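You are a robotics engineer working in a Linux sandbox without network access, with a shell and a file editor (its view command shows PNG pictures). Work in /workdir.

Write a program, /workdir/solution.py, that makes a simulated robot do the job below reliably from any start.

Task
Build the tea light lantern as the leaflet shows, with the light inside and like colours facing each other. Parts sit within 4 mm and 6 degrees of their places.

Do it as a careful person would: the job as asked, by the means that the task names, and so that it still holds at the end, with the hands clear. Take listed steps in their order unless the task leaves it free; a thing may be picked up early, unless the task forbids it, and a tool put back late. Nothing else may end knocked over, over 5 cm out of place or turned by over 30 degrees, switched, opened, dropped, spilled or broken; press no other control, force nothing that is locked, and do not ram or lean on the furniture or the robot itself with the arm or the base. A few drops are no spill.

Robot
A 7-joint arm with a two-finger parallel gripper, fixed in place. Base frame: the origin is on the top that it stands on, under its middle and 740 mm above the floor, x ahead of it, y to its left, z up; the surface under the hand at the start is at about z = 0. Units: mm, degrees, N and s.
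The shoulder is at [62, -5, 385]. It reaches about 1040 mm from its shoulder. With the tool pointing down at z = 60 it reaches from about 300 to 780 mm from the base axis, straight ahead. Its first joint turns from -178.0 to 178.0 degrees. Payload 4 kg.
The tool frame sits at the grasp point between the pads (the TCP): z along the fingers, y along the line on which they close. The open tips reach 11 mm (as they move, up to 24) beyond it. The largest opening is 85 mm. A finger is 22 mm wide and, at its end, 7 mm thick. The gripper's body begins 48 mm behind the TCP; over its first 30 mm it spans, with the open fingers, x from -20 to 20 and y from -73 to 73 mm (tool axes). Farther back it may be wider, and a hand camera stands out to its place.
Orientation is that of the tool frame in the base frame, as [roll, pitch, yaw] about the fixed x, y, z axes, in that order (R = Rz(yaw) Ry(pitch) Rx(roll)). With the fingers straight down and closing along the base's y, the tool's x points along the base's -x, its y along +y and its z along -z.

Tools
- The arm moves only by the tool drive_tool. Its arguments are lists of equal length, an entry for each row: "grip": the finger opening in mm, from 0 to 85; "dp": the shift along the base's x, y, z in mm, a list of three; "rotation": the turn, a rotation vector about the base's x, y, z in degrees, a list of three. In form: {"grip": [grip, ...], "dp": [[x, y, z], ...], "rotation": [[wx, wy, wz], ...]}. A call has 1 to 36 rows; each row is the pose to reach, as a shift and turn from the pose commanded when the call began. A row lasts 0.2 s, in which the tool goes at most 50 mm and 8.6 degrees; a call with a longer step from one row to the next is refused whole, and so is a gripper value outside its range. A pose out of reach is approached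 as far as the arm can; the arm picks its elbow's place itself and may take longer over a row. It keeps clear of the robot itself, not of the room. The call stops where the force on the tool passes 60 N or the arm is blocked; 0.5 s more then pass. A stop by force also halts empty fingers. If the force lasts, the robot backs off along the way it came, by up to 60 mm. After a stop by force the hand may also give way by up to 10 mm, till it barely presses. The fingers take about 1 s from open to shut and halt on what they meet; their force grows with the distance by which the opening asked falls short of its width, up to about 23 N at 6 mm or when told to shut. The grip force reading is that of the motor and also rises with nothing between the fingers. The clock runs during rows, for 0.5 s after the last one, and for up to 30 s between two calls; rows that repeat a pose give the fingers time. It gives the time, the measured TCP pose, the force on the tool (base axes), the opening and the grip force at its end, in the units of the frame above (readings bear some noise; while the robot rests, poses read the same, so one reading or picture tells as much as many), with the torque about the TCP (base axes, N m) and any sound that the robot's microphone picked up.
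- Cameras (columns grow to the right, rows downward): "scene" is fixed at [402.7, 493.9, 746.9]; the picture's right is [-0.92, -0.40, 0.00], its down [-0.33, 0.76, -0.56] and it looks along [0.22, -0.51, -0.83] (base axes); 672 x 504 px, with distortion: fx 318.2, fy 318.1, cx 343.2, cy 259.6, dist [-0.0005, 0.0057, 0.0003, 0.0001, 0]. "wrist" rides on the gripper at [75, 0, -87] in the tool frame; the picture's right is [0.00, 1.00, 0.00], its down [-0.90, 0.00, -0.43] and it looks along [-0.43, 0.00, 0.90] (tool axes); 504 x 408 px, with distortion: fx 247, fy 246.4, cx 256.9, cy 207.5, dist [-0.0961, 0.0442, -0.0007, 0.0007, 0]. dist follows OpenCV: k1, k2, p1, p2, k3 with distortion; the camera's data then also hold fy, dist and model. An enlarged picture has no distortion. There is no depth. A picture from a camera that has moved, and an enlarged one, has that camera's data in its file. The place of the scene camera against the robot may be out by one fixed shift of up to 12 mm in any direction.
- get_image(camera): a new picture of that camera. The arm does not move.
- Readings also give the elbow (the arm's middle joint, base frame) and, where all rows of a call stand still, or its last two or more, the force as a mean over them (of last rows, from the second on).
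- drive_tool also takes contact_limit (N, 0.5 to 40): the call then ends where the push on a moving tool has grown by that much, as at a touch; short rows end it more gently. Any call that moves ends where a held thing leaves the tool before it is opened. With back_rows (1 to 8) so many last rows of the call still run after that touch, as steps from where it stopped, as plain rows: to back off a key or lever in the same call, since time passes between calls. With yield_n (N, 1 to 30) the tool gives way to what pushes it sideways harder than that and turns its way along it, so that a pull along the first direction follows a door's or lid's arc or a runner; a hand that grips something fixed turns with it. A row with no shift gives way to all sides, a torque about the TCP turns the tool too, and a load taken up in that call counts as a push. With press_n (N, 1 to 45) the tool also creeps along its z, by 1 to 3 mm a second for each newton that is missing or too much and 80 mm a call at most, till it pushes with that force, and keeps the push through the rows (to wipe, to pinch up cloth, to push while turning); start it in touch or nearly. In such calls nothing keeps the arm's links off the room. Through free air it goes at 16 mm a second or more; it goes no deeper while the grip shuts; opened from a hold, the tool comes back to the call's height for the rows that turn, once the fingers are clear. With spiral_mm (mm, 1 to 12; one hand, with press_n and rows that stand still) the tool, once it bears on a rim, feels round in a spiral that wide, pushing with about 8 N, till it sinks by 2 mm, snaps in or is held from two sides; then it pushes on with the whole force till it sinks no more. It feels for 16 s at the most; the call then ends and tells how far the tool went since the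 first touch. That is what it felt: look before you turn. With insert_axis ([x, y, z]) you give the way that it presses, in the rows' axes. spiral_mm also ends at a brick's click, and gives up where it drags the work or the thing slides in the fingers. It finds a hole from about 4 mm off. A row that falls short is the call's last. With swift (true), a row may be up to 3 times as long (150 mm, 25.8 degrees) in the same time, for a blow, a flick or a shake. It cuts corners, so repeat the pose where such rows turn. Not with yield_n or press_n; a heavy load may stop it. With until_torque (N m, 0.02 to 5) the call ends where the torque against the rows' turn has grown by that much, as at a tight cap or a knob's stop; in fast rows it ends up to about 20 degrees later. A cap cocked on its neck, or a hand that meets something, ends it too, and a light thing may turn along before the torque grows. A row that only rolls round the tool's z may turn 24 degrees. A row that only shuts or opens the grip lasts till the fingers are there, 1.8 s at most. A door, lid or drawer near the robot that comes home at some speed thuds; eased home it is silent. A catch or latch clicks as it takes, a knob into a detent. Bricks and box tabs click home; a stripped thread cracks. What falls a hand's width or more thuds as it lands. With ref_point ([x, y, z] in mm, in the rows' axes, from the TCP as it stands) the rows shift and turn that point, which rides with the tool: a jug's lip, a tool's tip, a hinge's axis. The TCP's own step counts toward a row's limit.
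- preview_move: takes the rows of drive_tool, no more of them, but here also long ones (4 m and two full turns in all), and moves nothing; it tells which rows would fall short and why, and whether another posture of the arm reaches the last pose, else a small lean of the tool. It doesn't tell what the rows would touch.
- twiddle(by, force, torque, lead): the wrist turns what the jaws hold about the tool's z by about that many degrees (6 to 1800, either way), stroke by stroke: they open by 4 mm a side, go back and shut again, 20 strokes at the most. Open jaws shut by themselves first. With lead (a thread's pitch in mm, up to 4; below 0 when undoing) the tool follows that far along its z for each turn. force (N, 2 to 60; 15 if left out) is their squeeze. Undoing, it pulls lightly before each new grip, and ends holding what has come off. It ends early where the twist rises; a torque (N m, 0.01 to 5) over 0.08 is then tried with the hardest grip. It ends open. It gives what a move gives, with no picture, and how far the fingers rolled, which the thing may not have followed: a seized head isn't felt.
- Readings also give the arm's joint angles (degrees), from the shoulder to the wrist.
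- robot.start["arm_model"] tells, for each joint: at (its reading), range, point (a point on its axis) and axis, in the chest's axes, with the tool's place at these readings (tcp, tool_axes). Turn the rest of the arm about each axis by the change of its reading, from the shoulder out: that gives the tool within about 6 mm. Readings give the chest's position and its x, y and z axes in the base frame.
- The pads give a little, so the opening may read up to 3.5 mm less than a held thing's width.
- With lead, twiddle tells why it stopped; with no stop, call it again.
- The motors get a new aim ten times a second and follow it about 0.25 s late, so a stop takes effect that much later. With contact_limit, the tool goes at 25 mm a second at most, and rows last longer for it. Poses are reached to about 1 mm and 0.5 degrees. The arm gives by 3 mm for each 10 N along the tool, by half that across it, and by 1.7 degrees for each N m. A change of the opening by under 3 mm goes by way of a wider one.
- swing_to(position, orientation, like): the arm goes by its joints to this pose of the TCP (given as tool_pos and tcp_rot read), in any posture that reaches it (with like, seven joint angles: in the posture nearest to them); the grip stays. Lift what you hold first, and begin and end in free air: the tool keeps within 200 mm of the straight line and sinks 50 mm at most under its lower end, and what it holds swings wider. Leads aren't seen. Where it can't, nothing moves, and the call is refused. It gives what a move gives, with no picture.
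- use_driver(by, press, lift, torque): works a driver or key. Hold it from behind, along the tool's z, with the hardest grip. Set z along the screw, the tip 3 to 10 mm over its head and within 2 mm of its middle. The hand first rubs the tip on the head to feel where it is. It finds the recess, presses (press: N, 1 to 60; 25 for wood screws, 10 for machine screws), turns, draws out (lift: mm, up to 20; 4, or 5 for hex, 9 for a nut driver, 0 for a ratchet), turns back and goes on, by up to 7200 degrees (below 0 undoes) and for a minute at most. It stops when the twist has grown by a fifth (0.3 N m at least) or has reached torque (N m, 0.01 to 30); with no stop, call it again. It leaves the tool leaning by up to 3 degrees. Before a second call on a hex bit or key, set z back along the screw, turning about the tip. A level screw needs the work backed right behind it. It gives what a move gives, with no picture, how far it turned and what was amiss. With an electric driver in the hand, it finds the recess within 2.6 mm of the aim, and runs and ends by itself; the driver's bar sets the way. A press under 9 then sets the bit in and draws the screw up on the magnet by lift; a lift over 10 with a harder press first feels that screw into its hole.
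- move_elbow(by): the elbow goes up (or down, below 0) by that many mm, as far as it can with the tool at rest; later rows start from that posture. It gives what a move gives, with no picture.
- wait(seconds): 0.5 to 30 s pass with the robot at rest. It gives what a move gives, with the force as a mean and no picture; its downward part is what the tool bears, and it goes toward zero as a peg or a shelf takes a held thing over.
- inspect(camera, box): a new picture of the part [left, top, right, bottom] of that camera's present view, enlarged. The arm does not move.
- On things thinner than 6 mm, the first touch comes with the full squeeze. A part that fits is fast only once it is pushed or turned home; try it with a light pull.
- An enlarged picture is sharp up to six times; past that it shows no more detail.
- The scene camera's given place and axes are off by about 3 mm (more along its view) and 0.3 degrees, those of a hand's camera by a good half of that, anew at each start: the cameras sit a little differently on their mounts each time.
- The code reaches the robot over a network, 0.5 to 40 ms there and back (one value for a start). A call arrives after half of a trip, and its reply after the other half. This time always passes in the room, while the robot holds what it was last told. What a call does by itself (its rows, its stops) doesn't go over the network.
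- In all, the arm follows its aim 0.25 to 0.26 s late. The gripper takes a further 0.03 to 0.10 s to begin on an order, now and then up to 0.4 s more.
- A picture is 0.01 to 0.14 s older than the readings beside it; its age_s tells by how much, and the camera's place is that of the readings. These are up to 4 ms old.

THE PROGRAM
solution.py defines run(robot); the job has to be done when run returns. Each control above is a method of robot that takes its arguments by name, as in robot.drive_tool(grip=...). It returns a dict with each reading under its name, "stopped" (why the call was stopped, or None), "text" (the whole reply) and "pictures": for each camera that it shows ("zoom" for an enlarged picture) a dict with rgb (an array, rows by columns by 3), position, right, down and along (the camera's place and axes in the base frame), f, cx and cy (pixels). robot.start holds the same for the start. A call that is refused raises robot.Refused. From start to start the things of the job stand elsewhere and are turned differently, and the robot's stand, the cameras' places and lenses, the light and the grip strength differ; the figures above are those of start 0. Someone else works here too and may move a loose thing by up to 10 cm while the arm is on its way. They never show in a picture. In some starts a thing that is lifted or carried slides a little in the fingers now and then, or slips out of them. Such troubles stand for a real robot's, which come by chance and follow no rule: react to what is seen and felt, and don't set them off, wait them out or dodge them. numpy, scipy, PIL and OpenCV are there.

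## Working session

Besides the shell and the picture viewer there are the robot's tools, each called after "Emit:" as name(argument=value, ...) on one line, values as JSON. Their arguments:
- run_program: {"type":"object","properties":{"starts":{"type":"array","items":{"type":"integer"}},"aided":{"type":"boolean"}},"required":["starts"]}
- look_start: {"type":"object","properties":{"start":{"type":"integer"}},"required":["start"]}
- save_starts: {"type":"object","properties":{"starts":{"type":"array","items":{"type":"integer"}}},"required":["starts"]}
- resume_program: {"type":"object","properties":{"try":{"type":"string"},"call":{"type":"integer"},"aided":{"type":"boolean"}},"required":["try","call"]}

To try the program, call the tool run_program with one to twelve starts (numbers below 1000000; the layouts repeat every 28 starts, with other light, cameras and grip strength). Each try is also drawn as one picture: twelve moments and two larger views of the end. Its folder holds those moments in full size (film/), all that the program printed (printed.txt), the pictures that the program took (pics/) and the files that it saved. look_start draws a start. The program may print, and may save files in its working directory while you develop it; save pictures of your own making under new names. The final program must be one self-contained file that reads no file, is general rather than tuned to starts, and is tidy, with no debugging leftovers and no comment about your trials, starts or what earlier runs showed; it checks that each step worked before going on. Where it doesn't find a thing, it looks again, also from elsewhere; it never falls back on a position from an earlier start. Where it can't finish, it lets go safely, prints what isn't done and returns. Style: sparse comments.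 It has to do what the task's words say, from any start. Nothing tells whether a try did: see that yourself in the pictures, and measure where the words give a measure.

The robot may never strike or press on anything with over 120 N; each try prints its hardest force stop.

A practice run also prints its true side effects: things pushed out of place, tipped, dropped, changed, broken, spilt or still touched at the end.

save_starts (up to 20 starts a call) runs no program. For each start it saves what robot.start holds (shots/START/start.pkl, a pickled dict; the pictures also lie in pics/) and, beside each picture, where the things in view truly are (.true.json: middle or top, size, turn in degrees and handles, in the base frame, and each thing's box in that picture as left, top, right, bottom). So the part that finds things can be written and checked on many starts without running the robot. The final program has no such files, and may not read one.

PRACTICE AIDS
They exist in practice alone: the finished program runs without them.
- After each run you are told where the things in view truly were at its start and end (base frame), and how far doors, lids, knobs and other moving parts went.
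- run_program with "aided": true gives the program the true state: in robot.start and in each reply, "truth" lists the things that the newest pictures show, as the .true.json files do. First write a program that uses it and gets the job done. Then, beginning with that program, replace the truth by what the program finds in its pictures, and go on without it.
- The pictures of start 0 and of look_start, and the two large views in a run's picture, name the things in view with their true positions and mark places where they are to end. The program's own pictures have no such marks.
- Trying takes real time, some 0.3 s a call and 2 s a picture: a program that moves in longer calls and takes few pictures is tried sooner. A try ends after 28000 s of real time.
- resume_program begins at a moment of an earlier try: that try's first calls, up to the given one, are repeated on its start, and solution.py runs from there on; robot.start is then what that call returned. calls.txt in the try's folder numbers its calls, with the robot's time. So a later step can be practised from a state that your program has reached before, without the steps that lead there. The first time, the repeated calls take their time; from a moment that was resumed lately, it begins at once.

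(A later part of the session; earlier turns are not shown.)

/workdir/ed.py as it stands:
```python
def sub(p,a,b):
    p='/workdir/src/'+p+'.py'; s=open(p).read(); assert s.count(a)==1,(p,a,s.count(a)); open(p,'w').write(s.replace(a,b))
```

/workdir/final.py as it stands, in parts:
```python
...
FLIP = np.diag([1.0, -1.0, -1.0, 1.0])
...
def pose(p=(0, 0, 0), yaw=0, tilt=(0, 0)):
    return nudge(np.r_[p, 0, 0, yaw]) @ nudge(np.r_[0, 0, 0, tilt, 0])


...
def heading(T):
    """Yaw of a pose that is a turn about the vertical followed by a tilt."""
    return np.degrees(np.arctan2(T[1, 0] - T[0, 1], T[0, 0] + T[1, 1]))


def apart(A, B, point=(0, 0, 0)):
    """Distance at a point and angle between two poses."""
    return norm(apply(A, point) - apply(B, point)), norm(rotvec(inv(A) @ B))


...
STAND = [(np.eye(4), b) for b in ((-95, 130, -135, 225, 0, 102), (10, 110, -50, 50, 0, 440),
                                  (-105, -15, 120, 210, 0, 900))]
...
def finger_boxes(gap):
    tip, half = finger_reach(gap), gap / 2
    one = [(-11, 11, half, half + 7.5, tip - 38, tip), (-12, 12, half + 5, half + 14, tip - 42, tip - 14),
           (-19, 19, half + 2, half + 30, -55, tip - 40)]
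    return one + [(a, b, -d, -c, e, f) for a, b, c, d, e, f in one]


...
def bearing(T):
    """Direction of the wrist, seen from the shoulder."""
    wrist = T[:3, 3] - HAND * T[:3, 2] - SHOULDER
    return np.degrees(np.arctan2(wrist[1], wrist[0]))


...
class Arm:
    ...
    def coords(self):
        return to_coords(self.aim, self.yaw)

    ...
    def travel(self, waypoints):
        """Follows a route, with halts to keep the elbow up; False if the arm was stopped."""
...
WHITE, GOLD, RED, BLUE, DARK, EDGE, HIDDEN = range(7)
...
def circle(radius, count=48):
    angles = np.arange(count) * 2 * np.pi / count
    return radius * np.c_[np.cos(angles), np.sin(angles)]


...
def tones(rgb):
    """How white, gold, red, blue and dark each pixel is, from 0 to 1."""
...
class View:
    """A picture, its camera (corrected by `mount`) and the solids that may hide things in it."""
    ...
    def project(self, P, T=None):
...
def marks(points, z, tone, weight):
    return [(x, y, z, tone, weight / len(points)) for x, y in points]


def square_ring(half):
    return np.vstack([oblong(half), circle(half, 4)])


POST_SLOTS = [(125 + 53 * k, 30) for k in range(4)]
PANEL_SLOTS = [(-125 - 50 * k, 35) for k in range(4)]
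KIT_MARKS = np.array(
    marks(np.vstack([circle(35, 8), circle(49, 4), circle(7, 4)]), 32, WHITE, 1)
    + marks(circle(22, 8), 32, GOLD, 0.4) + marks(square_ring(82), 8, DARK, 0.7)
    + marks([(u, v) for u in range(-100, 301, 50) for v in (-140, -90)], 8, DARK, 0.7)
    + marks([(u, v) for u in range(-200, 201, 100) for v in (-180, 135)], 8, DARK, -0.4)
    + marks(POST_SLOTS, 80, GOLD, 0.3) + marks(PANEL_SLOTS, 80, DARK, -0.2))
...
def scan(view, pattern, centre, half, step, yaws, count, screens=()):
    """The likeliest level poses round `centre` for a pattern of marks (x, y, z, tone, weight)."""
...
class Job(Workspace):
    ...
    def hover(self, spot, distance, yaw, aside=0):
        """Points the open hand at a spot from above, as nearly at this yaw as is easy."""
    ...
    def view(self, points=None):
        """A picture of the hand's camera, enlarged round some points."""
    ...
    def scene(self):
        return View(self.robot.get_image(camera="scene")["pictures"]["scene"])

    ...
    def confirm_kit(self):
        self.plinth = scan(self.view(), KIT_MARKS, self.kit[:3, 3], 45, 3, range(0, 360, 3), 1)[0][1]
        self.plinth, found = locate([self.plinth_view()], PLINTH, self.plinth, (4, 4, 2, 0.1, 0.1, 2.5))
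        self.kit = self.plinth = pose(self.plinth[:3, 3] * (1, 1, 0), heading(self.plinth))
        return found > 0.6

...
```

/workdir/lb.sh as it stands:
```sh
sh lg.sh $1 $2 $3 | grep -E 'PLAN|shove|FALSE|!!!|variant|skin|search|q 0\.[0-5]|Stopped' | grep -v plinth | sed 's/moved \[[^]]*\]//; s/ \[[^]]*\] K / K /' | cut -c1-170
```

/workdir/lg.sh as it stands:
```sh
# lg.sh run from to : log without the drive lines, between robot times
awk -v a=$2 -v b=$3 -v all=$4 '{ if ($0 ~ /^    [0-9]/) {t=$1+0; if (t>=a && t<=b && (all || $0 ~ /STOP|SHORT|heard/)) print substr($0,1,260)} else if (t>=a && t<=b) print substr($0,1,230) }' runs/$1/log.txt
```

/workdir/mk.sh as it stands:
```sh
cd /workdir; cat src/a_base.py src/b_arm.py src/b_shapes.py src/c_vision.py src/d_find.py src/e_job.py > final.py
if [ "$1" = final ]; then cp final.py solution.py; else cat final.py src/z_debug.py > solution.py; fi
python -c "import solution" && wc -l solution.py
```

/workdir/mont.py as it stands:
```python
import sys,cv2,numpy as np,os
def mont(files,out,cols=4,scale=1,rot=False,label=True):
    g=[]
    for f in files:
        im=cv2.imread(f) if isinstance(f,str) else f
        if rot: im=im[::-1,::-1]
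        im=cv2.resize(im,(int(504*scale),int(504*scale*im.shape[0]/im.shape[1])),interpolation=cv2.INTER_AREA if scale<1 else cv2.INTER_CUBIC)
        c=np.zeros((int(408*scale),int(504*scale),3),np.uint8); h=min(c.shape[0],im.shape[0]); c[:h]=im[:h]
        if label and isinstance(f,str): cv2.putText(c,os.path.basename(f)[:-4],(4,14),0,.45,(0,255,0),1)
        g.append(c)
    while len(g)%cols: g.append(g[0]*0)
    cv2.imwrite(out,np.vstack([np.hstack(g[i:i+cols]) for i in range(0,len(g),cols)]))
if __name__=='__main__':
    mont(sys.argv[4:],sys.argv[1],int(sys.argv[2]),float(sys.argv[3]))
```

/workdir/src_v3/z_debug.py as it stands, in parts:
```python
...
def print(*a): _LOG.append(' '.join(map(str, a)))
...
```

```bash
cd /workdir; cat shots/110/pics/000_scene.true.json | head -c 900; echo; cat > t40.py <<'E'
from dev import *
import json
def load(s):
    st=pickle.load(open(f'shots/{s}/start.pkl','rb'))
    T=[]
    for c in ('scene','wrist'):
        j=json.load(open(f'shots/{s}/pics/000_{c}.true.json')); T+=j['things'] if isinstance(j,dict) else j
    return st,T
def kit_of(T):
    pl=[t for t in T if 'plinth' in t['name']]
    if pl: return pose(np.array(pl[0]['centre'])*(1,1,0),pl[0]['yaw']+180)
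    return None
SS=sorted(int(s) for s in os.listdir('shots') if os.path.exists(f'shots/{s}/start.pkl'))
if __name__=='__main__':
  for s in SS:
    st,T=load(s); K=kit_of(T)
    v=View(st['pictures']['scene'])
    L=scan(v,KIT_MARKS,(300,0),650,5,range(0,360,5),6)
    if K is None: print(s,'no plinth',[(round(a,2),F[:2,3]) for a,F in L[:2]]); continue
    ok=[i for i,(a,F) in enumerate(L) if apart(F,K)[0]<25 and apart(F,K)[1]<15]
    bad=[a for a,F in L if apart(F,K)[0]>60]
    print(s,K[:2,3],round(heading(K)),ok[:1],'%.2f'%L[ok[0]][0] if ok else '-', '%.2f'%bad[0] if bad else '', '<<<<' if not ok or ok[0] else '')
E
python t40.py | awk '{printf "%s | ", $0; if (NR%3==0) print ""}'
```

```text
{"time_s": 0.0, "things": [{"name": "battery tea light", "centre": [394.0, 166.0, 27.0], "size": [38.0, 38.0, 38.0], "yaw": 74.0, "tilt": 0, "foot_top_z": [8.0, 46.0], "box": [214, 288, 227, 298]}, {"name": "grooved lantern post", "centre": [375.0, 235.0, 70.0], "size": [18.0, 18.0, 117.0], "yaw": 180.0, "tilt": 0, "foot_top_z": [11.0, 128.0], "box": [194, 260, 209, 286]}, {"name": "grooved lantern post", "centre": [322.0, 235.0, 70.0], "size": [18.0, 18.0, 117.0], "yaw": 180.0, "tilt": 0, "foot_top_z": [11.0, 128.0], "box": [178, 267, 195, 293]}, {"name": "grooved lantern post", "centre": [269.0, 235.0, 70.0], "size": [18.0, 18.0, 117.0], "yaw": 180.0, "tilt": 0, "foot_top_z": [11.0, 128.0], "box": [161, 274, 179, 301]}, {"name": "grooved lantern post", "centre": [216.0, 235.0, 70.0], "size": [18.0, 18.0, 117.0], "yaw": -180.0, "tilt": 0, "foot_top_z": [11.0, 128.0], "box": [142, 282, 1
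0 no plinth [(2.27, array([505., 255.])), (1.89, array([505., 285.]))] | 1 [550. 185.] 0 [0] 2.42   | 2 [500. 185.] 0 [0] 2.07   | 
3 no plinth [(2.36, array([500., 190.])), (1.88, array([550., 185.]))] | 4 [550. 185.] 0 [0] 2.29 1.97  | 5 [ 235. -500.] -90 [0] 2.25   | 
6 [550. 185.] 0 [0] 2.29   | 8 [ 185. -450.] -90 [0] 2.21   | 9 [550. 235.] 0 [0] 2.17   | 
10 no plinth [(2.3, array([555., 170.])), (1.91, array([605., 170.]))] | 11 [550. 185.] 0 [0] 2.17 1.75  | 12 [550.  85.] 0 [0] 2.07   | 
13 [500. 235.] 0 [0] 2.19 1.73  | 14 [500. 265.] 180 [0] 2.02 1.76  | 15 [450. 185.] 0 [0] 2.22   | 
16 [550. 135.] 0 [0] 2.23   | 17 [600.  85.] 0 [0] 2.05 1.60  | 18 no plinth [(2.37, array([555., 225.])), (1.94, array([605., 225.]))] | 
19 [550. 135.] 0 [0] 2.08 1.70  | 20 [500. 135.] 0 [0] 2.09 1.72  | 21 [500. 185.] 0 [0] 2.35 1.97  | 
22 [500. 185.] 0 [0] 2.29 1.90  | 23 no plinth [(2.3, array([505., 270.])), (1.96, array([510., 240.]))] | 24 [500. 265.] 180 [0] 2.19 1.73  | 
25 no plinth [(2.23, array([555., 185.])), (1.76, array([600., 180.]))] | 26 [500. 265.] 180 [0] 1.98 1.78  | 27 [550. 185.] 0 [0] 2.17 1.80  | 
110 [500. 265.] 180 [] - 1.89 <<<< | 200 [550. 185.] 0 [0] 2.34   | 201 [ 235. -500.] -90 [0] 2.20 1.68  | 
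202 [550. 185.] 0 [0] 2.23   | 204 [ 185. -450.] -90 [0] 2.21 1.69  | 205 [550. 235.] 0 [0] 2.34 1.71  | 
206 [550. 185.] 0 [0] 2.25 1.68  | 207 no plinth [(2.24, array([550., 180.])), (1.8, array([595., 180.]))] | 208 [550.  85.] 0 [0] 2.17 1.95  | 
209 [500. 235.] 0 [0] 2.45 2.00  | 210 [500. 265.] 180 [0] 1.85 1.77  | 211 [450. 185.] 0 [0] 2.18 1.73  | 
212 no plinth [(2.21, array([555., 140.])), (1.91, array([525., 130.]))] | 213 no plinth [(2.16, array([605.,  80.])), (1.87, array([565.,  85.]))] | 214 [550. 235.] 0 [0] 2.32   | 
215 no plinth [(2.33, array([555., 115.])), (1.88, array([600., 115.]))] | 216 [500. 135.] 0 [0] 2.31 1.81  | 217 [500. 185.] 0 [0] 2.29   | 
218 [500. 185.] 0 [0] 2.30 1.73  | 219 [500. 265.] 180 [0] 2.15   | 220 [500. 265.] 180 [0] 2.16 1.63  | 
221 [550. 185.] 0 [0] 2.35 2.00  | 222 [500. 265.] 180 [0] 2.25 1.66  | 223 [550. 185.] 0 [0] 2.27 1.80  | 
224 [500. 265.] 180 [0] 2.11 1.62  | 225 [550. 185.] 0 [0] 2.20 1.96  | 226 [500. 185.] 0 [0] 2.08 1.64  | 
227 [500. 185.] 0 [0] 2.17   | 228 [550. 185.] 0 [0] 2.35 1.79  | 229 no plinth [(2.17, array([ 230., -500.])), (1.9, array([ 235., -555.]))] | 
230 no plinth [(2.21, array([560., 190.])), (1.87, array([605., 190.]))] | 232 [ 185. -450.] -90 [0] 2.33   | 233 [550. 235.] 0 [2] 1.77 1.81 <<<< | 
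234 [550. 185.] 0 [0] 2.35   | 235 [550. 185.] 0 [0] 2.34 1.72  | 236 [550.  85.] 0 [0] 2.25 1.72  | 
237 [500. 235.] 0 [0] 2.25 1.71  | 238 [500. 265.] 180 [1] 1.79 1.80 <<<< | 239 [450. 185.] 0 [0] 2.32 1.70  | 
240 [550. 135.] 0 [0] 2.37   | 241 no plinth [(2.16, array([600.,  90.])), (1.8, array([645.,  90.]))] | 242 [550. 235.] 0 [0] 2.36 1.81  | 
243 no plinth [(2.25, array([545., 125.])), (1.88, array([595., 120.]))] | 244 [500. 135.] 0 [0] 2.27 1.77  | 245 no plinth [(2.26, array([495., 175.])), (1.79, array([465., 175.]))] | 
246 [500. 185.] 0 [0] 2.18 1.60  | 247 [500. 265.] 180 [0] 2.09   | 248 no plinth [(2.32, array([500., 255.])), (1.92, array([535., 250.]))] | 
249 no plinth [(2.31, array([545., 175.])), (1.94, array([590., 175.]))] | 250 no plinth [(1.88, array([495., 280.])), (1.76, array([-50., 170.]))] | 251 [550. 185.] 0 [0] 2.40   | 
252 [500. 265.] 180 [0] 1.91 1.70  | 253 [550. 185.] 0 [0] 2.35   | 254 [500. 185.] 0 [0] 2.10 1.81  | 
255 [500. 185.] 0 [0] 2.26 1.74  | 256 [550. 185.] 0 [0] 2.31   | 257 no plinth [(2.29, array([ 240., -500.])), (1.93, array([ 240., -540.]))] | 
258 [550. 185.] 0 [0] 2.21 1.65  | 260 [ 185. -450.] -90 [0] 2.32 1.76  | 261 [550. 235.] 0 [] - 1.78 <<<< | 
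262 [550. 185.] 0 [0] 2.35 1.89  | 263 [550. 185.] 0 [0] 2.21   | 264 [550.  85.] 0 [0] 1.91 1.72  | 
265 [500. 235.] 0 [0] 2.40 1.81  | 266 [500. 265.] 180 [0] 2.13 1.73  | 267 [450. 185.] 0 [0] 2.35   | 
268 no plinth [(2.21, array([560., 130.])), (1.92, array([605., 130.]))] | 269 [600.  85.] 0 [0] 2.22 1.85  | 270 [550. 235.] 0 [0] 2.35 1.81  | 
271 [550. 135.] 0 [0] 2.38 1.84  | 272 [500. 135.] 0 [0] 2.23 1.64  | 274 no plinth [(2.29, array([510., 175.])), (1.95, array([480., 170.]))] | 
275 no plinth [(2.07, array([495., 270.])), (1.79, array([500., 240.]))] | 276 [500. 265.] 180 [0] 1.80 1.80  | 277 [550. 185.] 0 [0] 2.17 1.80  | 
278 no plinth [(2.14, array([510., 260.])), (1.85, array([505., 290.]))] | 279 [550. 185.] 0 [0] 2.43   | 280 [500. 265.] 180 [0] 2.22 1.71  | 
281 [550. 185.] 0 [] - 1.88 <<<< | 
```

```bash
cd /workdir; cat > t41.py <<'E'
from t40 import *
ims=[]
for s in map(int,sys.argv[1:]):
    st,T=load(s); K=kit_of(T); v=View(st['pictures']['scene'])
    if K is None: K=scan(v,KIT_MARKS,(300,0),650,5,range(0,360,5),1)[0][1]
    c=v.project(K[:3,3]).astype(int); x0,y0=np.clip(c-(130,90),0,(672-260,504-180))
    rgb=v.lens['rgb'][y0:y0+180,x0:x0+260,::-1]; t=v.tones[y0:y0+180,x0:x0+260]
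    a=np.dstack([t[...,3],t[...,1]*.7,t[...,2]+t[...,1]*.7]).clip(0,1)*255
    b=np.dstack([t[...,4],t[...,0],t[...,0]])*255
    ims.append(cv2.resize(np.hstack([rgb,a.astype(np.uint8),b.astype(np.uint8)]),None,fx=1.7,fy=1.7))
cv2.imwrite('v/a.png',np.vstack(ims))
E
python t41.py 110 233 238 261 281
```

```text
(no output)
```

View /workdir/v/a.png

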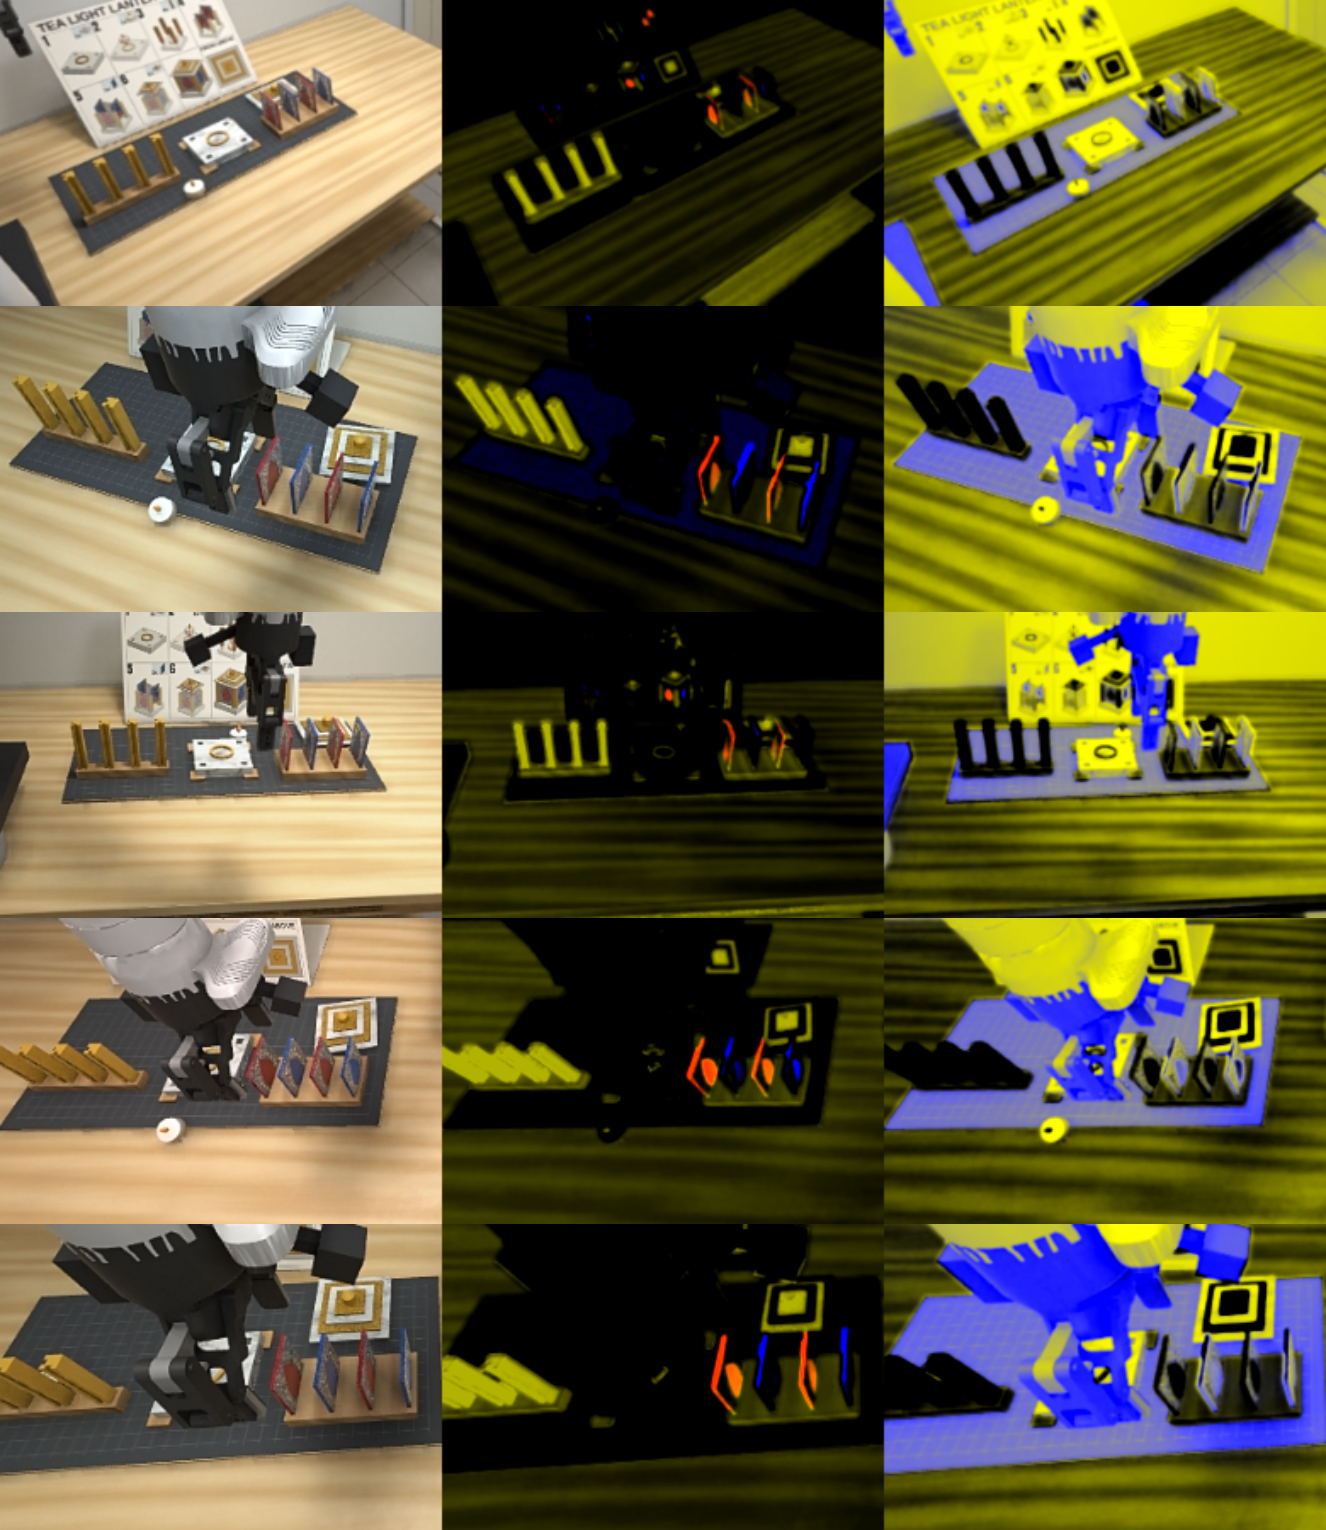

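```bash
cd /workdir; cat > t42.py <<'E'
from t40 import *
from multiprocessing import Pool
KK={}
for s in SS:
    K=kit_of(load(s)[1])
    if K is not None: KK[s%28]=K
def pat(w):
    return np.array(
    marks(np.vstack([circle(35, 8), circle(49, 4), circle(7, 4)]), 32, WHITE, w[0])
    + marks(circle(22, 8), 32, GOLD, w[1]) + marks(square_ring(82), 8, DARK, w[2])
    + marks([(u, v) for u in range(-100, 301, 50) for v in (-140, -90)] + [(u,100) for u in range(-300,301,75)], 8, DARK, w[3])
    + marks([(u, v) for u in range(-200, 201, 100) for v in (-180, 135)], 8, DARK, -w[4])
    + marks(POST_SLOTS, 55, GOLD, w[5]/2) + marks(POST_SLOTS, 110, GOLD, w[5]/2) + marks(PANEL_SLOTS, 80, DARK, -w[6])
    + marks(square_ring(82), 8, GOLD, -w[7]) + marks(PANEL_SLOTS,55,RED,w[8]))
def one(a):
    s,w=a
    st,T=load(s); K=KK[s%28]; v=View(st['pictures']['scene'])
    L=scan(v,KIT_MARKS if w is None else pat(w),(300,0),650,5,range(0,360,5),8,STAND)
    ok=[i for i,(a,F) in enumerate(L) if apart(F,K)[0]<30 and apart(F,K)[1]<15]
    bad=[a for a,F in L if apart(F,K)[0]>90 or apart(F,K)[1]>25]
    return s,ok[0] if ok else 9,L[ok[0]][0] if ok else 0,bad[0] if bad else L[-1][0],apart(L[0][1],K)[0]
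if __name__=='__main__':
  for w in [None,(1,.4,.7,.7,.4,1,.2,0,0),(.7,.2,.5,1,.5,1.2,.2,0,0),(.7,.2,.5,1,.5,1.2,.2,.3,.5)]:
    with Pool(2) as p: R=np.array(p.map(one,[(s,w) for s in SS]))
    m=R[:,2]-R[:,3]
    print(w,'miss',R[R[:,1]>0][:,[0,1,4]].astype(int).tolist(),'margin',np.sort(m)[:8],'true',np.sort(R[:,2])[[0,3,10,50]],'bad',np.sort(R[:,3])[[-1,-5,50]])
E
time python t42.py
```

```text
None miss [[110, 1, 31], [233, 2, 231], [261, 7, 209], [281, 5, 270]] margin [-0.2  -0.13 -0.04  0.08  0.15  0.21  0.22  0.34] true [1.65 1.77 1.98 2.22] bad [1.89 1.83 1.61]
(1, 0.4, 0.7, 0.7, 0.4, 1, 0.2, 0, 0) miss [] margin [0.36 0.45 0.53 0.56 0.59 0.63 0.65 0.68] true [2.32 2.47 2.66 2.88] bad [2.16 2.1  1.94]
(0.7, 0.2, 0.5, 1, 0.5, 1.2, 0.2, 0, 0) miss [] margin [0.47 0.54 0.57 0.6  0.63 0.66 0.66 0.66] true [2.39 2.45 2.59 2.84] bad [2.19 2.11 1.9 ]
(0.7, 0.2, 0.5, 1, 0.5, 1.2, 0.2, 0.3, 0.5) miss [] margin [0.44 0.63 0.65 0.69 0.7  0.71 0.73 0.75] true [2.48 2.56 2.66 2.93] bad [2.19 2.13 1.92]
real	7m30.149s
user	13m57.452s
sys	0m36.322s
```

```bash
cd /workdir; cat ed.py; python - <<'E'
from ed import sub
sub('d_find','''    marks(np.vstack([circle(35, 8), circle(49, 4), circle(7, 4)]), 32, WHITE, 1)
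    + marks(circle(22, 8), 32, GOLD, 0.4) + marks(square_ring(82), 8, DARK, 0.7)
    + marks([(u, v) for u in range(-100, 301, 50) for v in (-140, -90)], 8, DARK, 0.7)
    + marks([(u, v) for u in range(-200, 201, 100) for v in (-180, 135)], 8, DARK, -0.4)
    + marks(POST_SLOTS, 80, GOLD, 0.3) + marks(PANEL_SLOTS, 80, DARK, -0.2))''','''    marks(np.vstack([circle(35, 8), circle(49, 4), circle(7, 4)]), 32, WHITE, 0.7) + marks(circle(22, 8), 32, GOLD, 0.2)
    + marks(square_ring(82), 8, DARK, 0.5) + marks(square_ring(82), 8, GOLD, -0.3)
    + marks([(u, v) for u in range(-100, 301, 50) for v in (-140, -90)], 8, DARK, 0.67)
    + marks([(u, 100) for u in range(-300, 301, 75)], 8, DARK, 0.33)
    + marks([(u, v) for u in range(-200, 201, 100) for v in (-180, 135)], 8, DARK, -0.5)
    + marks(POST_SLOTS, 55, GOLD, 0.6) + marks(POST_SLOTS, 110, GOLD, 0.6)
    + marks(PANEL_SLOTS, 55, RED, 0.5) + marks(PANEL_SLOTS, 80, DARK, -0.2))''')
sub('e_job','''        for twist in (100, 0, -100):
            here, high = arm.coords(), np.r_[start[:2], 380]
            arm.travel([here, np.r_[high, here[3:]], np.r_[high, bearing(arm.T) + side * twist, 0, 0]])
            for look in (self.scene, self.view):
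                for score, guess in scan(look(), KIT_MARKS, (300, 0), 650, 5, range(0, 360, 5), 2):
                    self.kit = self.plinth = guess
                    if score > 1.7 and self.hover(guess[:3, 3], 350, heading(guess) + 90) and self.confirm_kit():
                        return
''','''        for twist, least in ((100, 2.3), (0, 2.2), (-100, 2), (100, 1.7)):
            here, high = arm.coords(), np.r_[start[:2], 380]
            arm.travel([here, np.r_[high, here[3:]], np.r_[high, bearing(pose(high) @ FLIP) + side * twist, 0, 0]])
            hits = [hit for view in (self.scene(), self.view())
                    for hit in scan(view, KIT_MARKS, (300, 0), 650, 5, range(0, 360, 5), 2, STAND)]
            for score, guess in sorted(hits, key=first, reverse=True)[:2]:
                self.kit = self.plinth = guess
                if score > least and self.hover(guess[:3, 3], 350, heading(guess) + 90) and self.confirm_kit():
                    return
''')
E
sh mk.sh; cat > t43.py <<'E'
from t42 import *
def one(s):
    st,T=load(s); K=KK[s%28]; a=st
    Tt=np.eye(4); Tt[:3,:3]=Rotation.from_euler('xyz',st['tcp_rot'],degrees=True).as_matrix(); Tt[:3,3]=st['tool_pos']
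    out=[s]
    for v in (View(st['pictures']['scene']),View(st['pictures']['wrist'],screens=[(Tt,b) for b in finger_boxes(85)+[(-20,10,-45,45,-90,-52)]])):
        (sc,F),=scan(v,KIT_MARKS,(300,0),650,5,range(0,360,5),1,STAND)
        out+=[sc,*apart(F,K)]
    return out
if __name__=='__main__':
    with Pool(2) as p: R=np.array(p.map(one,SS))
    print('scene',R[:,1].min(),R[:,2].max(),R[:,3].max())
    good=(R[:,5]<35)&(R[:,6]<15)
    print('wrist good',good.sum(),np.sort(R[good,4])[[0,5,10,-1]],'bad',np.sort(R[~good,4])[-5:])
    print(R[(R[:,4]>R[:,1])&~good])
E
time python t43.py; sh lb.sh 026_start100 0 600; sh lb.sh 026_start102 0 600 | tail -12
```

```text
def sub(p,a,b):
    p='/workdir/src/'+p+'.py'; s=open(p).read(); assert s.count(a)==1,(p,a,s.count(a)); open(p,'w').write(s.replace(a,b))
1679 solution.py
scene 2.4760890007019043 26.92582403567252 0.0
wrist good 83 [1.27 1.51 1.92 3.17] bad [1.38 1.44 1.53 1.91 2.01]
[]
# search roof 29.8 call 24
# search tea light 31.9 call 27
# PLAN 18 std [-0. -1. 31.] lean 20>20 goal [ 0.  0. 51.] [0. 0. 1.] entry 6
# FALSE go
# FALSE carry/tea light
# FALSE put_back/
# search tea light 74.2 call 47
  @7 85.2 tea light variant q 0.41 K [-74.  71.  28.] yaw -88.9 tilt 94.3  ERR [-72.4   71.65 -22.9 ] 13.0 0
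  @8 85.2 tea light skin72 q 0.30 K [-2.  1. 49.] yaw 53.9 tilt 8.8  ERR [-1.13  1.41 -2.08] 13.0 0
  @9 85.2 tea light variant q 0.93 K [-0.  0. 50.] yaw 53.9 tilt 0.2  ERR [ 0.79  0.8  -0.56] 13.0 0
# PLAN 3 std [ 0.  0. 79.] lean 0>0 goal [-42.  42.  73.] [ 0. -0.  1.] entry 17
# PLAN 7 std [ 0.  0. 79.] lean 10>10 goal [-42. -42.  73.] [ 0. -0.  1.] entry 17
# PLAN 4 std [ 0.  0. 79.] lean 0>0 goal [42. 42. 73.] [ 0. -0.  1.] entry 17
# PLAN 16 std [ 0.  0. 79.] lean 20>20 goal [ 43. -42.  74.] [ 0. -0.  1.] entry 17
# PLAN 20 std [ 0.  0. 79.] lean 0>0 goal [ 0. 43. 82.] [ 0. -0.  1.] entry 100
# PLAN 25 std [ 0.  0. 79.] lean 0>0 goal [  1. -42.  82.] [ 0. -0.  1.] entry 100
# FALSE take/red panel
# PLAN 19 std [ 0.  0. 79.] lean 0>0 goal [  1. -42.  82.] [ 0. -0.  1.] entry 100
# FALSE take/red panel
# PLAN 107 std [ 0.  0. 79.] lean 2>0 goal [  1. -42.  82.] [ 0. -0.  1.] entry 100
# PLAN 3 std [ 0.  0. 79.] lean 0>0 goal [42.  1. 82.] [ 0. -0.  1.] entry 100
# PLAN 7 std [ 0.  0. 79.] lean 5>5 goal [-41.   0.  82.] [ 0. -0.  1.] entry 100
# PLAN 6 std [ 0. -0. 57.] lean 5>5 goal [  1.   0. 149.] [ 0. -0.  1.] entry 8
# PLAN 2 std [ 0.  0. 79.] lean 0>0 goal [42.  0. 82.] [-0. -0.  1.] entry 100
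# PLAN 3 std [ 0.  0. 57.] lean 0>0 goal [  0.   0. 149.] [-0.  0.  1.] entry 8
# FALSE take/roof
# FALSE put_back/
# search roof 442.8 call 333
  @102 454.5 roof variant q 0.19 K [-184. -173.   37.] yaw 14.0 tilt 141.2  ERR [  1.07 -73.3    4.13] -179.0 0
  @103 454.5 roof skin72 q 0.20 K [-185. -101.   31.] yaw -89.0 tilt 5.2  ERR [-0.2  -1.67 -1.35] -179.0 0
  @104 469.8 roof variant q 0.22 K [-190. -110.   33.] yaw -2.2 tilt 144.6  ERR [ -4.5  -11.1   -0.18] -179.0 0
  @105 469.8 roof skin72 q 0.20 K [-184.  -99.   33.] yaw 91.7 tilt 2.1  ERR [0.94 0.58 0.25] -179.0 0
  @106 469.8 roof variant q 1.00 K [-185.  -99.   33.] yaw 91.3 tilt 0.2  ERR [ 0.23 -0.12 -0.02] -179.0 0
# FALSE seated/
# PLAN 3 std [ 0.  0. 57.] lean 0>0 goal [  0.   0. 149.] [-0.  0.  1.] entry 8
real	7m19.077s
user	13m55.479s
sys	0m20.065s
```

```bash
cd /workdir; grep -n "FALSE take" runs/026_start100/log.txt; awk '/# take red panel/{n++} n>=2 && n<=4' runs/026_start100/log.txt | cut -c1-200 | head -70
```

```text
233:# FALSE take/red panel
265:# FALSE take/red panel
# take red panel 298.0 call 187
    299.3 grip [424.49 171.21  88.34] err [ 0.81 -1.31 -0.24] F [-0.46, -0.15, 0.09] g 5.4  [ 23  43  -2 116   3  21  63] el [331 100 692]  
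    301.8 follow [424.49 171.21 133.34] err [ 0.81 -0.91 -0.14] F [0.5, 0.1, -0.1] g 5.4 15 [ 23  37  -2 115   1  28  65] el [297  95 723]  
  @55 301.8 red gauge<take q 0.95 [425.71 170.84  86.25] K [-124.   35.   86.] yaw 89.7 tilt 0.2 moved [  0.41   0.31 -16.56] ERR [0.71 0.84 0.25] -90.0 0
# FALSE take/red panel
# put_back 301.8 call 190
# carry 301.8 call 190
  @56 301.8 red gauge<carry q 0.97 [425.71 170.33  85.64] K [-124.   35.   86.] yaw 89.7 tilt 0.5 moved [-0.01 -0.51 -0.61] ERR [ 0.71  0.33 -0.36] -90.0 0
# lower 301.8 call 191
    303.5 follow [423.93 171.22 126.4 ] err [ 0.77 -1.22 -0.5 ] F [0.0, -0.4, -0.1] g 5.4 5 [ 24  38  -1 115   1  27  65] el [305  99 713]  
    304.4 follow [423.71 171.17 126.62] err [ 1.29 -0.87  0.08] F [0.4, 0.1, -1.0] g 5.4 5 [ 24  38  -1 115   1  26  64] el [298  98 715]  
    305.4 follow [423.7  171.28 126.37] err [ 1.   -1.68 -0.47] F [0.2, -0.4, -0.1] g 5.4 5 [ 24  38  -1 115   1  26  64] el [300  99 717]  
    306.3 follow [423.88 171.81 126.58] err [ 0.62 -1.31 -0.98] F [-0.3, 0.7, -0.1] g 5.4 5 [ 23  38  -2 115   1  27  65] el [302  96 716]  
    307.3 follow [423.84 171.67 126.98] err [ 0.46 -1.17 -0.28] F [-0.4, 0.6, -0.4] g 5.4 5 [ 24  38  -2 115   1  27  64] el [300 100 716]  
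    308.2 follow [423.92 171.53 126.72] err [ 0.58 -0.93 -0.32] F [-0.7, -0.5, -0.2] g 5.4 5 [ 24  38  -1 115   1  26  64] el [301 102 715]  
    309.1 follow [424.22 171.46 126.63] err [ 0.48 -1.06 -0.43] F [-0.1, -0.2, 0.1] g 5.4 5 [ 24  38  -1 115   2  26  64] el [299 105 715]  
    311.5 follow [424.22 171.46 114.63] err [ 0.38 -0.66  0.27] F [-0.3, -0.6, -0.1] g 5.4 4 [ 24  40  -1 116   2  25  64] el [306 107 712]  
    312.9 follow [424.22 171.46 105.2 ] err [ 0.68 -0.56  0.  ] F [-0.3, -0.1, 1.5] g 5.4 7 [ 24  41  -1 116   2  23  64] el [312 107 702] STOP stopped in row 4: the force on the tool changed by as mu
  @57 312.9 red gauge<lower q 0.95 [425.35 171.6   58.6 ] K [-125.   36.   59.] yaw 90.3 tilt 0.2 moved [-0.29  1.16  0.95] ERR [0.35 1.6  0.6 ] -90.0 1
    314.6 grip [424.22 171.46 105.2 ] err [ 0.68 -0.56  0.  ] F [-0.18, -0.16, 0.12] g 20.7  [ 24  41  -1 116   2  23  64] el [312 107 702]  
    315.9 follow [423.41 171.45 185.2 ] err [ 0.59 -0.75  0.1 ] F [-0.9, 0.0, 0.2] g 20.7  [ 23  30  -2 113   2  36  64] el [259  77 748]  
# PLAN 19 std [ 0.  0. 79.] lean 0>0 goal [  1. -42.  82.] [ 0. -0.  1.] entry 100
    317.2 travel [424.96 171.54 173.1 ] err [-0.56 -0.94 -1.  ] F [-1.3, -0.2, -0.1] g 26.1  [ 23  32  -2 113   2  35  63] el [267  84 738]  
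  @59 317.2 red see<approach q 0.97 [423.91 170.45  59.08] K [-126.   35.   59.] yaw 90.0 tilt 1.9 moved [-1.44 -1.15  0.48] ERR [-0.09  0.45  1.08] -90.0 2
# descend red panel 317.2 call 205
    319.6 follow [421.79 171.32 139.56] err [ 0.41 -1.02  0.04] F [-0.4, -0.3, 0.8] g 26.1 5 [ 25  36  -1 117   3  26  62] el [284  99 728]  
    320.5 follow [421.23 171.37 138.92] err [-0.33 -0.07 -0.62] F [0.9, 0.4, -0.2] g 26.1 5 [ 25  36  -1 117   3  25  61] el [282 100 727]  
    321.5 follow [421.45 170.82 139.07] err [ 0.75 -0.62 -0.67] F [1.1, 0.1, 0.1] g 26.1 5 [ 25  36  -1 117   3  26  62] el [286  96 725]  
    322.4 follow [420.89 170.93 139.15] err [ 0.41 -0.83  0.25] F [-0.3, -0.3, -0.5] g 26.1 5 [ 25  36  -1 117   3  26  62] el [283  97 729]  
    325.1 follow [422.45 170.93  92.18] err [-0.25 -0.13 -0.58] F [-0.3, 0.6, 0.9] g 26.1 5 [ 25  42  -1 118   4  18  61] el [318 115 696]  
  @60 325.1 red see<descend q 1.00 [424.   170.47  58.03] K [-126.   35.   58.] yaw 90.1 tilt 2.0 moved [ 0.09  0.03 -1.06] ERR [-0.    0.47  0.03] -90.0 2
    326.4 follow [423.26 170.29  88.09] err [-0.16 -0.29 -0.39] F [0.5, 0.3, 0.4] g 26.1 5 [ 24  43  -1 118   4  17  62] el [323 111 692]  
# take red panel 326.4 call 212
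    327.9 grip [423.26 170.29  88.09] err [-0.36  0.21 -0.29] F [0.08, 0.15, -0.04] g 5.2  [ 24  43  -1 118   4  18  62] el [323 111 692]  
    330.5 follow [423.26 170.29 133.09] err [ 0.84 -0.29  0.61] F [-0.9, 1.2, -0.8] g 5.2 15 [ 23  36  -2 117   4  25  62] el [292  96 726]  
  @61 330.5 red gauge<take q 0.99 [425.81 169.71  86.32] K [-124.   34.   86.] yaw 90.2 tilt 1.8 moved [  0.72  -0.27 -17.6 ] ERR [ 0.81 -0.29  0.32] -90.0 2
# FALSE take/red panel
# put_back 330.5 call 215
# carry 330.5 call 215
  @62 330.5 red gauge<carry q 0.98 [425.66 170.    86.53] K [-125.   35.   86.] yaw 90.2 tilt 1.6 moved [-0.15  0.3   0.21] ERR [0.66 0.   0.53] -90.0 2
# lower 330.5 call 216
    332.1 follow [421.31 170.52 125.58] err [ 0.39 -0.22  1.42] F [-0.2, 0.2, 1.1] g 5.2 5 [ 24  37  -2 118   4  22  61] el [294  96 721]  
    334.4 follow [421.31 170.52 113.58] err [ 0.29 -0.22  0.52] F [0.8, -0.5, -0.4] g 5.2 4 [ 24  39  -2 118   4  20  61] el [305 102 711]  
    335.8 follow [421.31 170.52 104.8 ] err [ 0.49 -0.02  0.  ] F [0.3, 0.3, 1.3] g 5.2 7 [ 24  40  -2 118   4  19  60] el [311 106 705] STOP stopped in row 4: the force on the tool changed by as much
  @63 335.8 red gauge<lower q 0.93 [423.8  171.83  58.42] K [-126.   36.   58.] yaw 89.7 tilt 2.4 moved [0.03 1.26 0.78] ERR [-0.2   1.83  0.42] -90.0 2
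    337.3 grip [421.31 170.52 104.8 ] err [ 0.39 -0.02  0.  ] F [0.16, -0.02, 0.15] g 20.7  [ 24  40  -2 118   4  19  60] el [311 106 705]  
    338.6 follow [417.86 170.49 184.73] err [-0.36  1.81  2.27] F [-0.5, -0.7, 0.2] g 20.7  [ 23  29  -4 116   4  33  60] el [246  77 753]  
# PLAN 107 std [ 0.  0. 79.] lean 2>0 goal [  1. -42.  82.] [ 0. -0.  1.] entry 100
    345.8 travel [419.31 171.16 174.9 ] err [ 0.49  0.24 -0.3 ] F [-0.1, 0.1, -0.1] g 26.3  [ 50  34  36 116 -34  38 -51] el [219 179 726]  
    348.9 travel [419.62 171.3  172.84] err [ 0.18 -0.1  -0.34] F [0.2, 0.7, 0.4] g 26.3  [ 41  32  22 117 -22  33 -94] el [232 139 741]  
  @65 348.9 red see<approach q 1.00 [423.92 171.6   57.33] K [-126.   36.   57.] yaw 89.9 tilt 2.5 moved [ 0.12 -0.23 -1.09] ERR [ 0.92  1.6  -0.67] -90.0 2
# descend red panel 348.9 call 226
    351.4 follow [420.41 171.39 137.09] err [ 0.89  0.41 -0.49] F [-0.3, 0.4, 0.7] g 26.3 5 [ 39  36  19 118 -25  26 -92] el [259 153 723]  
    352.3 follow [419.99 171.09 137.19] err [ 1.61  0.71 -0.19] F [-0.6, 0.2, -0.3] g 26.3 5 [ 40  36  20 118 -25  27 -92] el [259 158 722]  
    353.3 follow [419.39 170.78 137.05] err [1.21 0.62 0.05] F [-0.1, 0.4, 0.4] g 26.3 5 [ 39  36  19 118 -25  26 -91] el [256 153 723]  
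    356.0 follow [421.35 170.77  90.09] err [-0.35 -0.97  0.31] F [0.7, -0.6, -0.7] g 26.3 5 [ 35  43  14 119 -29  19 -88] el [296 161 692]  
  @66 356.0 red see<descend q 0.99 [423.74 171.33  57.53] K [-126.   36.   57.] yaw 89.8 tilt 2.5 moved [-0.19 -0.27  0.2 ] ERR [ 0.74  1.33 -0.47] -90.0 2
    357.2 follow [422.82 172.05  86.68] err [ 0.48 -1.15  0.62] F [0.5, 0.6, -0.4] g 26.3 5 [ 36  43  14 118 -29  19 -88] el [298 160 689]  
    358.2 follow [422.32 172.16  86.5 ] err [ 0.68  0.04 -0.3 ] F [-0.2, 0.5, 0.3] g 26.3 5 [ 36  43  14 118 -29  19 -88] el [299 167 690]  
    359.1 follow [422.   171.48  86.99] err [1.1  0.72 0.11] F [0.4, -0.4, 0.7] g 26.3 5 [ 36  43  14 118 -29  19 -88] el [301 166 691]  
    360.0 follow [421.62 170.81  86.93] err [0.68 0.19 0.27] F [0.2, 0.2, 1.0] g 26.3 5 [ 36  43  14 119 -29  19 -88] el [299 164 690]  
# take red panel 360.0 call 235
    361.4 grip [421.62 170.81  86.93] err [0.68 0.19 0.27] F [0.23, -0.01, 0.02] g 5.5  [ 36  43  14 119 -29  19 -88] el [299 164 690]  
    363.9 follow [421.62 170.81 131.93] err [ 0.48  0.39 -0.03] F [-0.4, -0.7, -0.1] g 5.5 15 [ 40  37  20 118 -26  26 -91] el [259 159 717]  
  @67 363.9 red gauge<take q 0.99 [423.72 170.5  103.17] K [-126.   35.  103.] yaw 89.8 tilt 2.4 moved [ 0.43 -1.03  0.95] ERR [ 0.72 -0.5   1.17] -90.0 2
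# carry 363.9 call 238
    369.0 travel [550.25  93.4  238.36] err [-0.75 -1.2  -2.76] F [-0.2, -0.2, 0.4] g 5.5  [13 36  4 90 -3 55 -9] el [301  51 727]  
  @68 369.0 red gauge<carry q 0.99 [550.87  92.06 199.97] K [  1. -43. 200.] yaw 179.4 tilt 0.4 moved [ 0.73 -0.55 -6.86] ERR [0.87 0.06 0.97] -1.0 0
# lower 369.0 call 240
    370.7 follow [549.98  95.2  223.96] err [ 0.12  0.2  -1.96] F [0.4, 0.6, 0.1] g 5.5 5 [13 37  4 91 -3 53 -9] el [308  51 722]  
```

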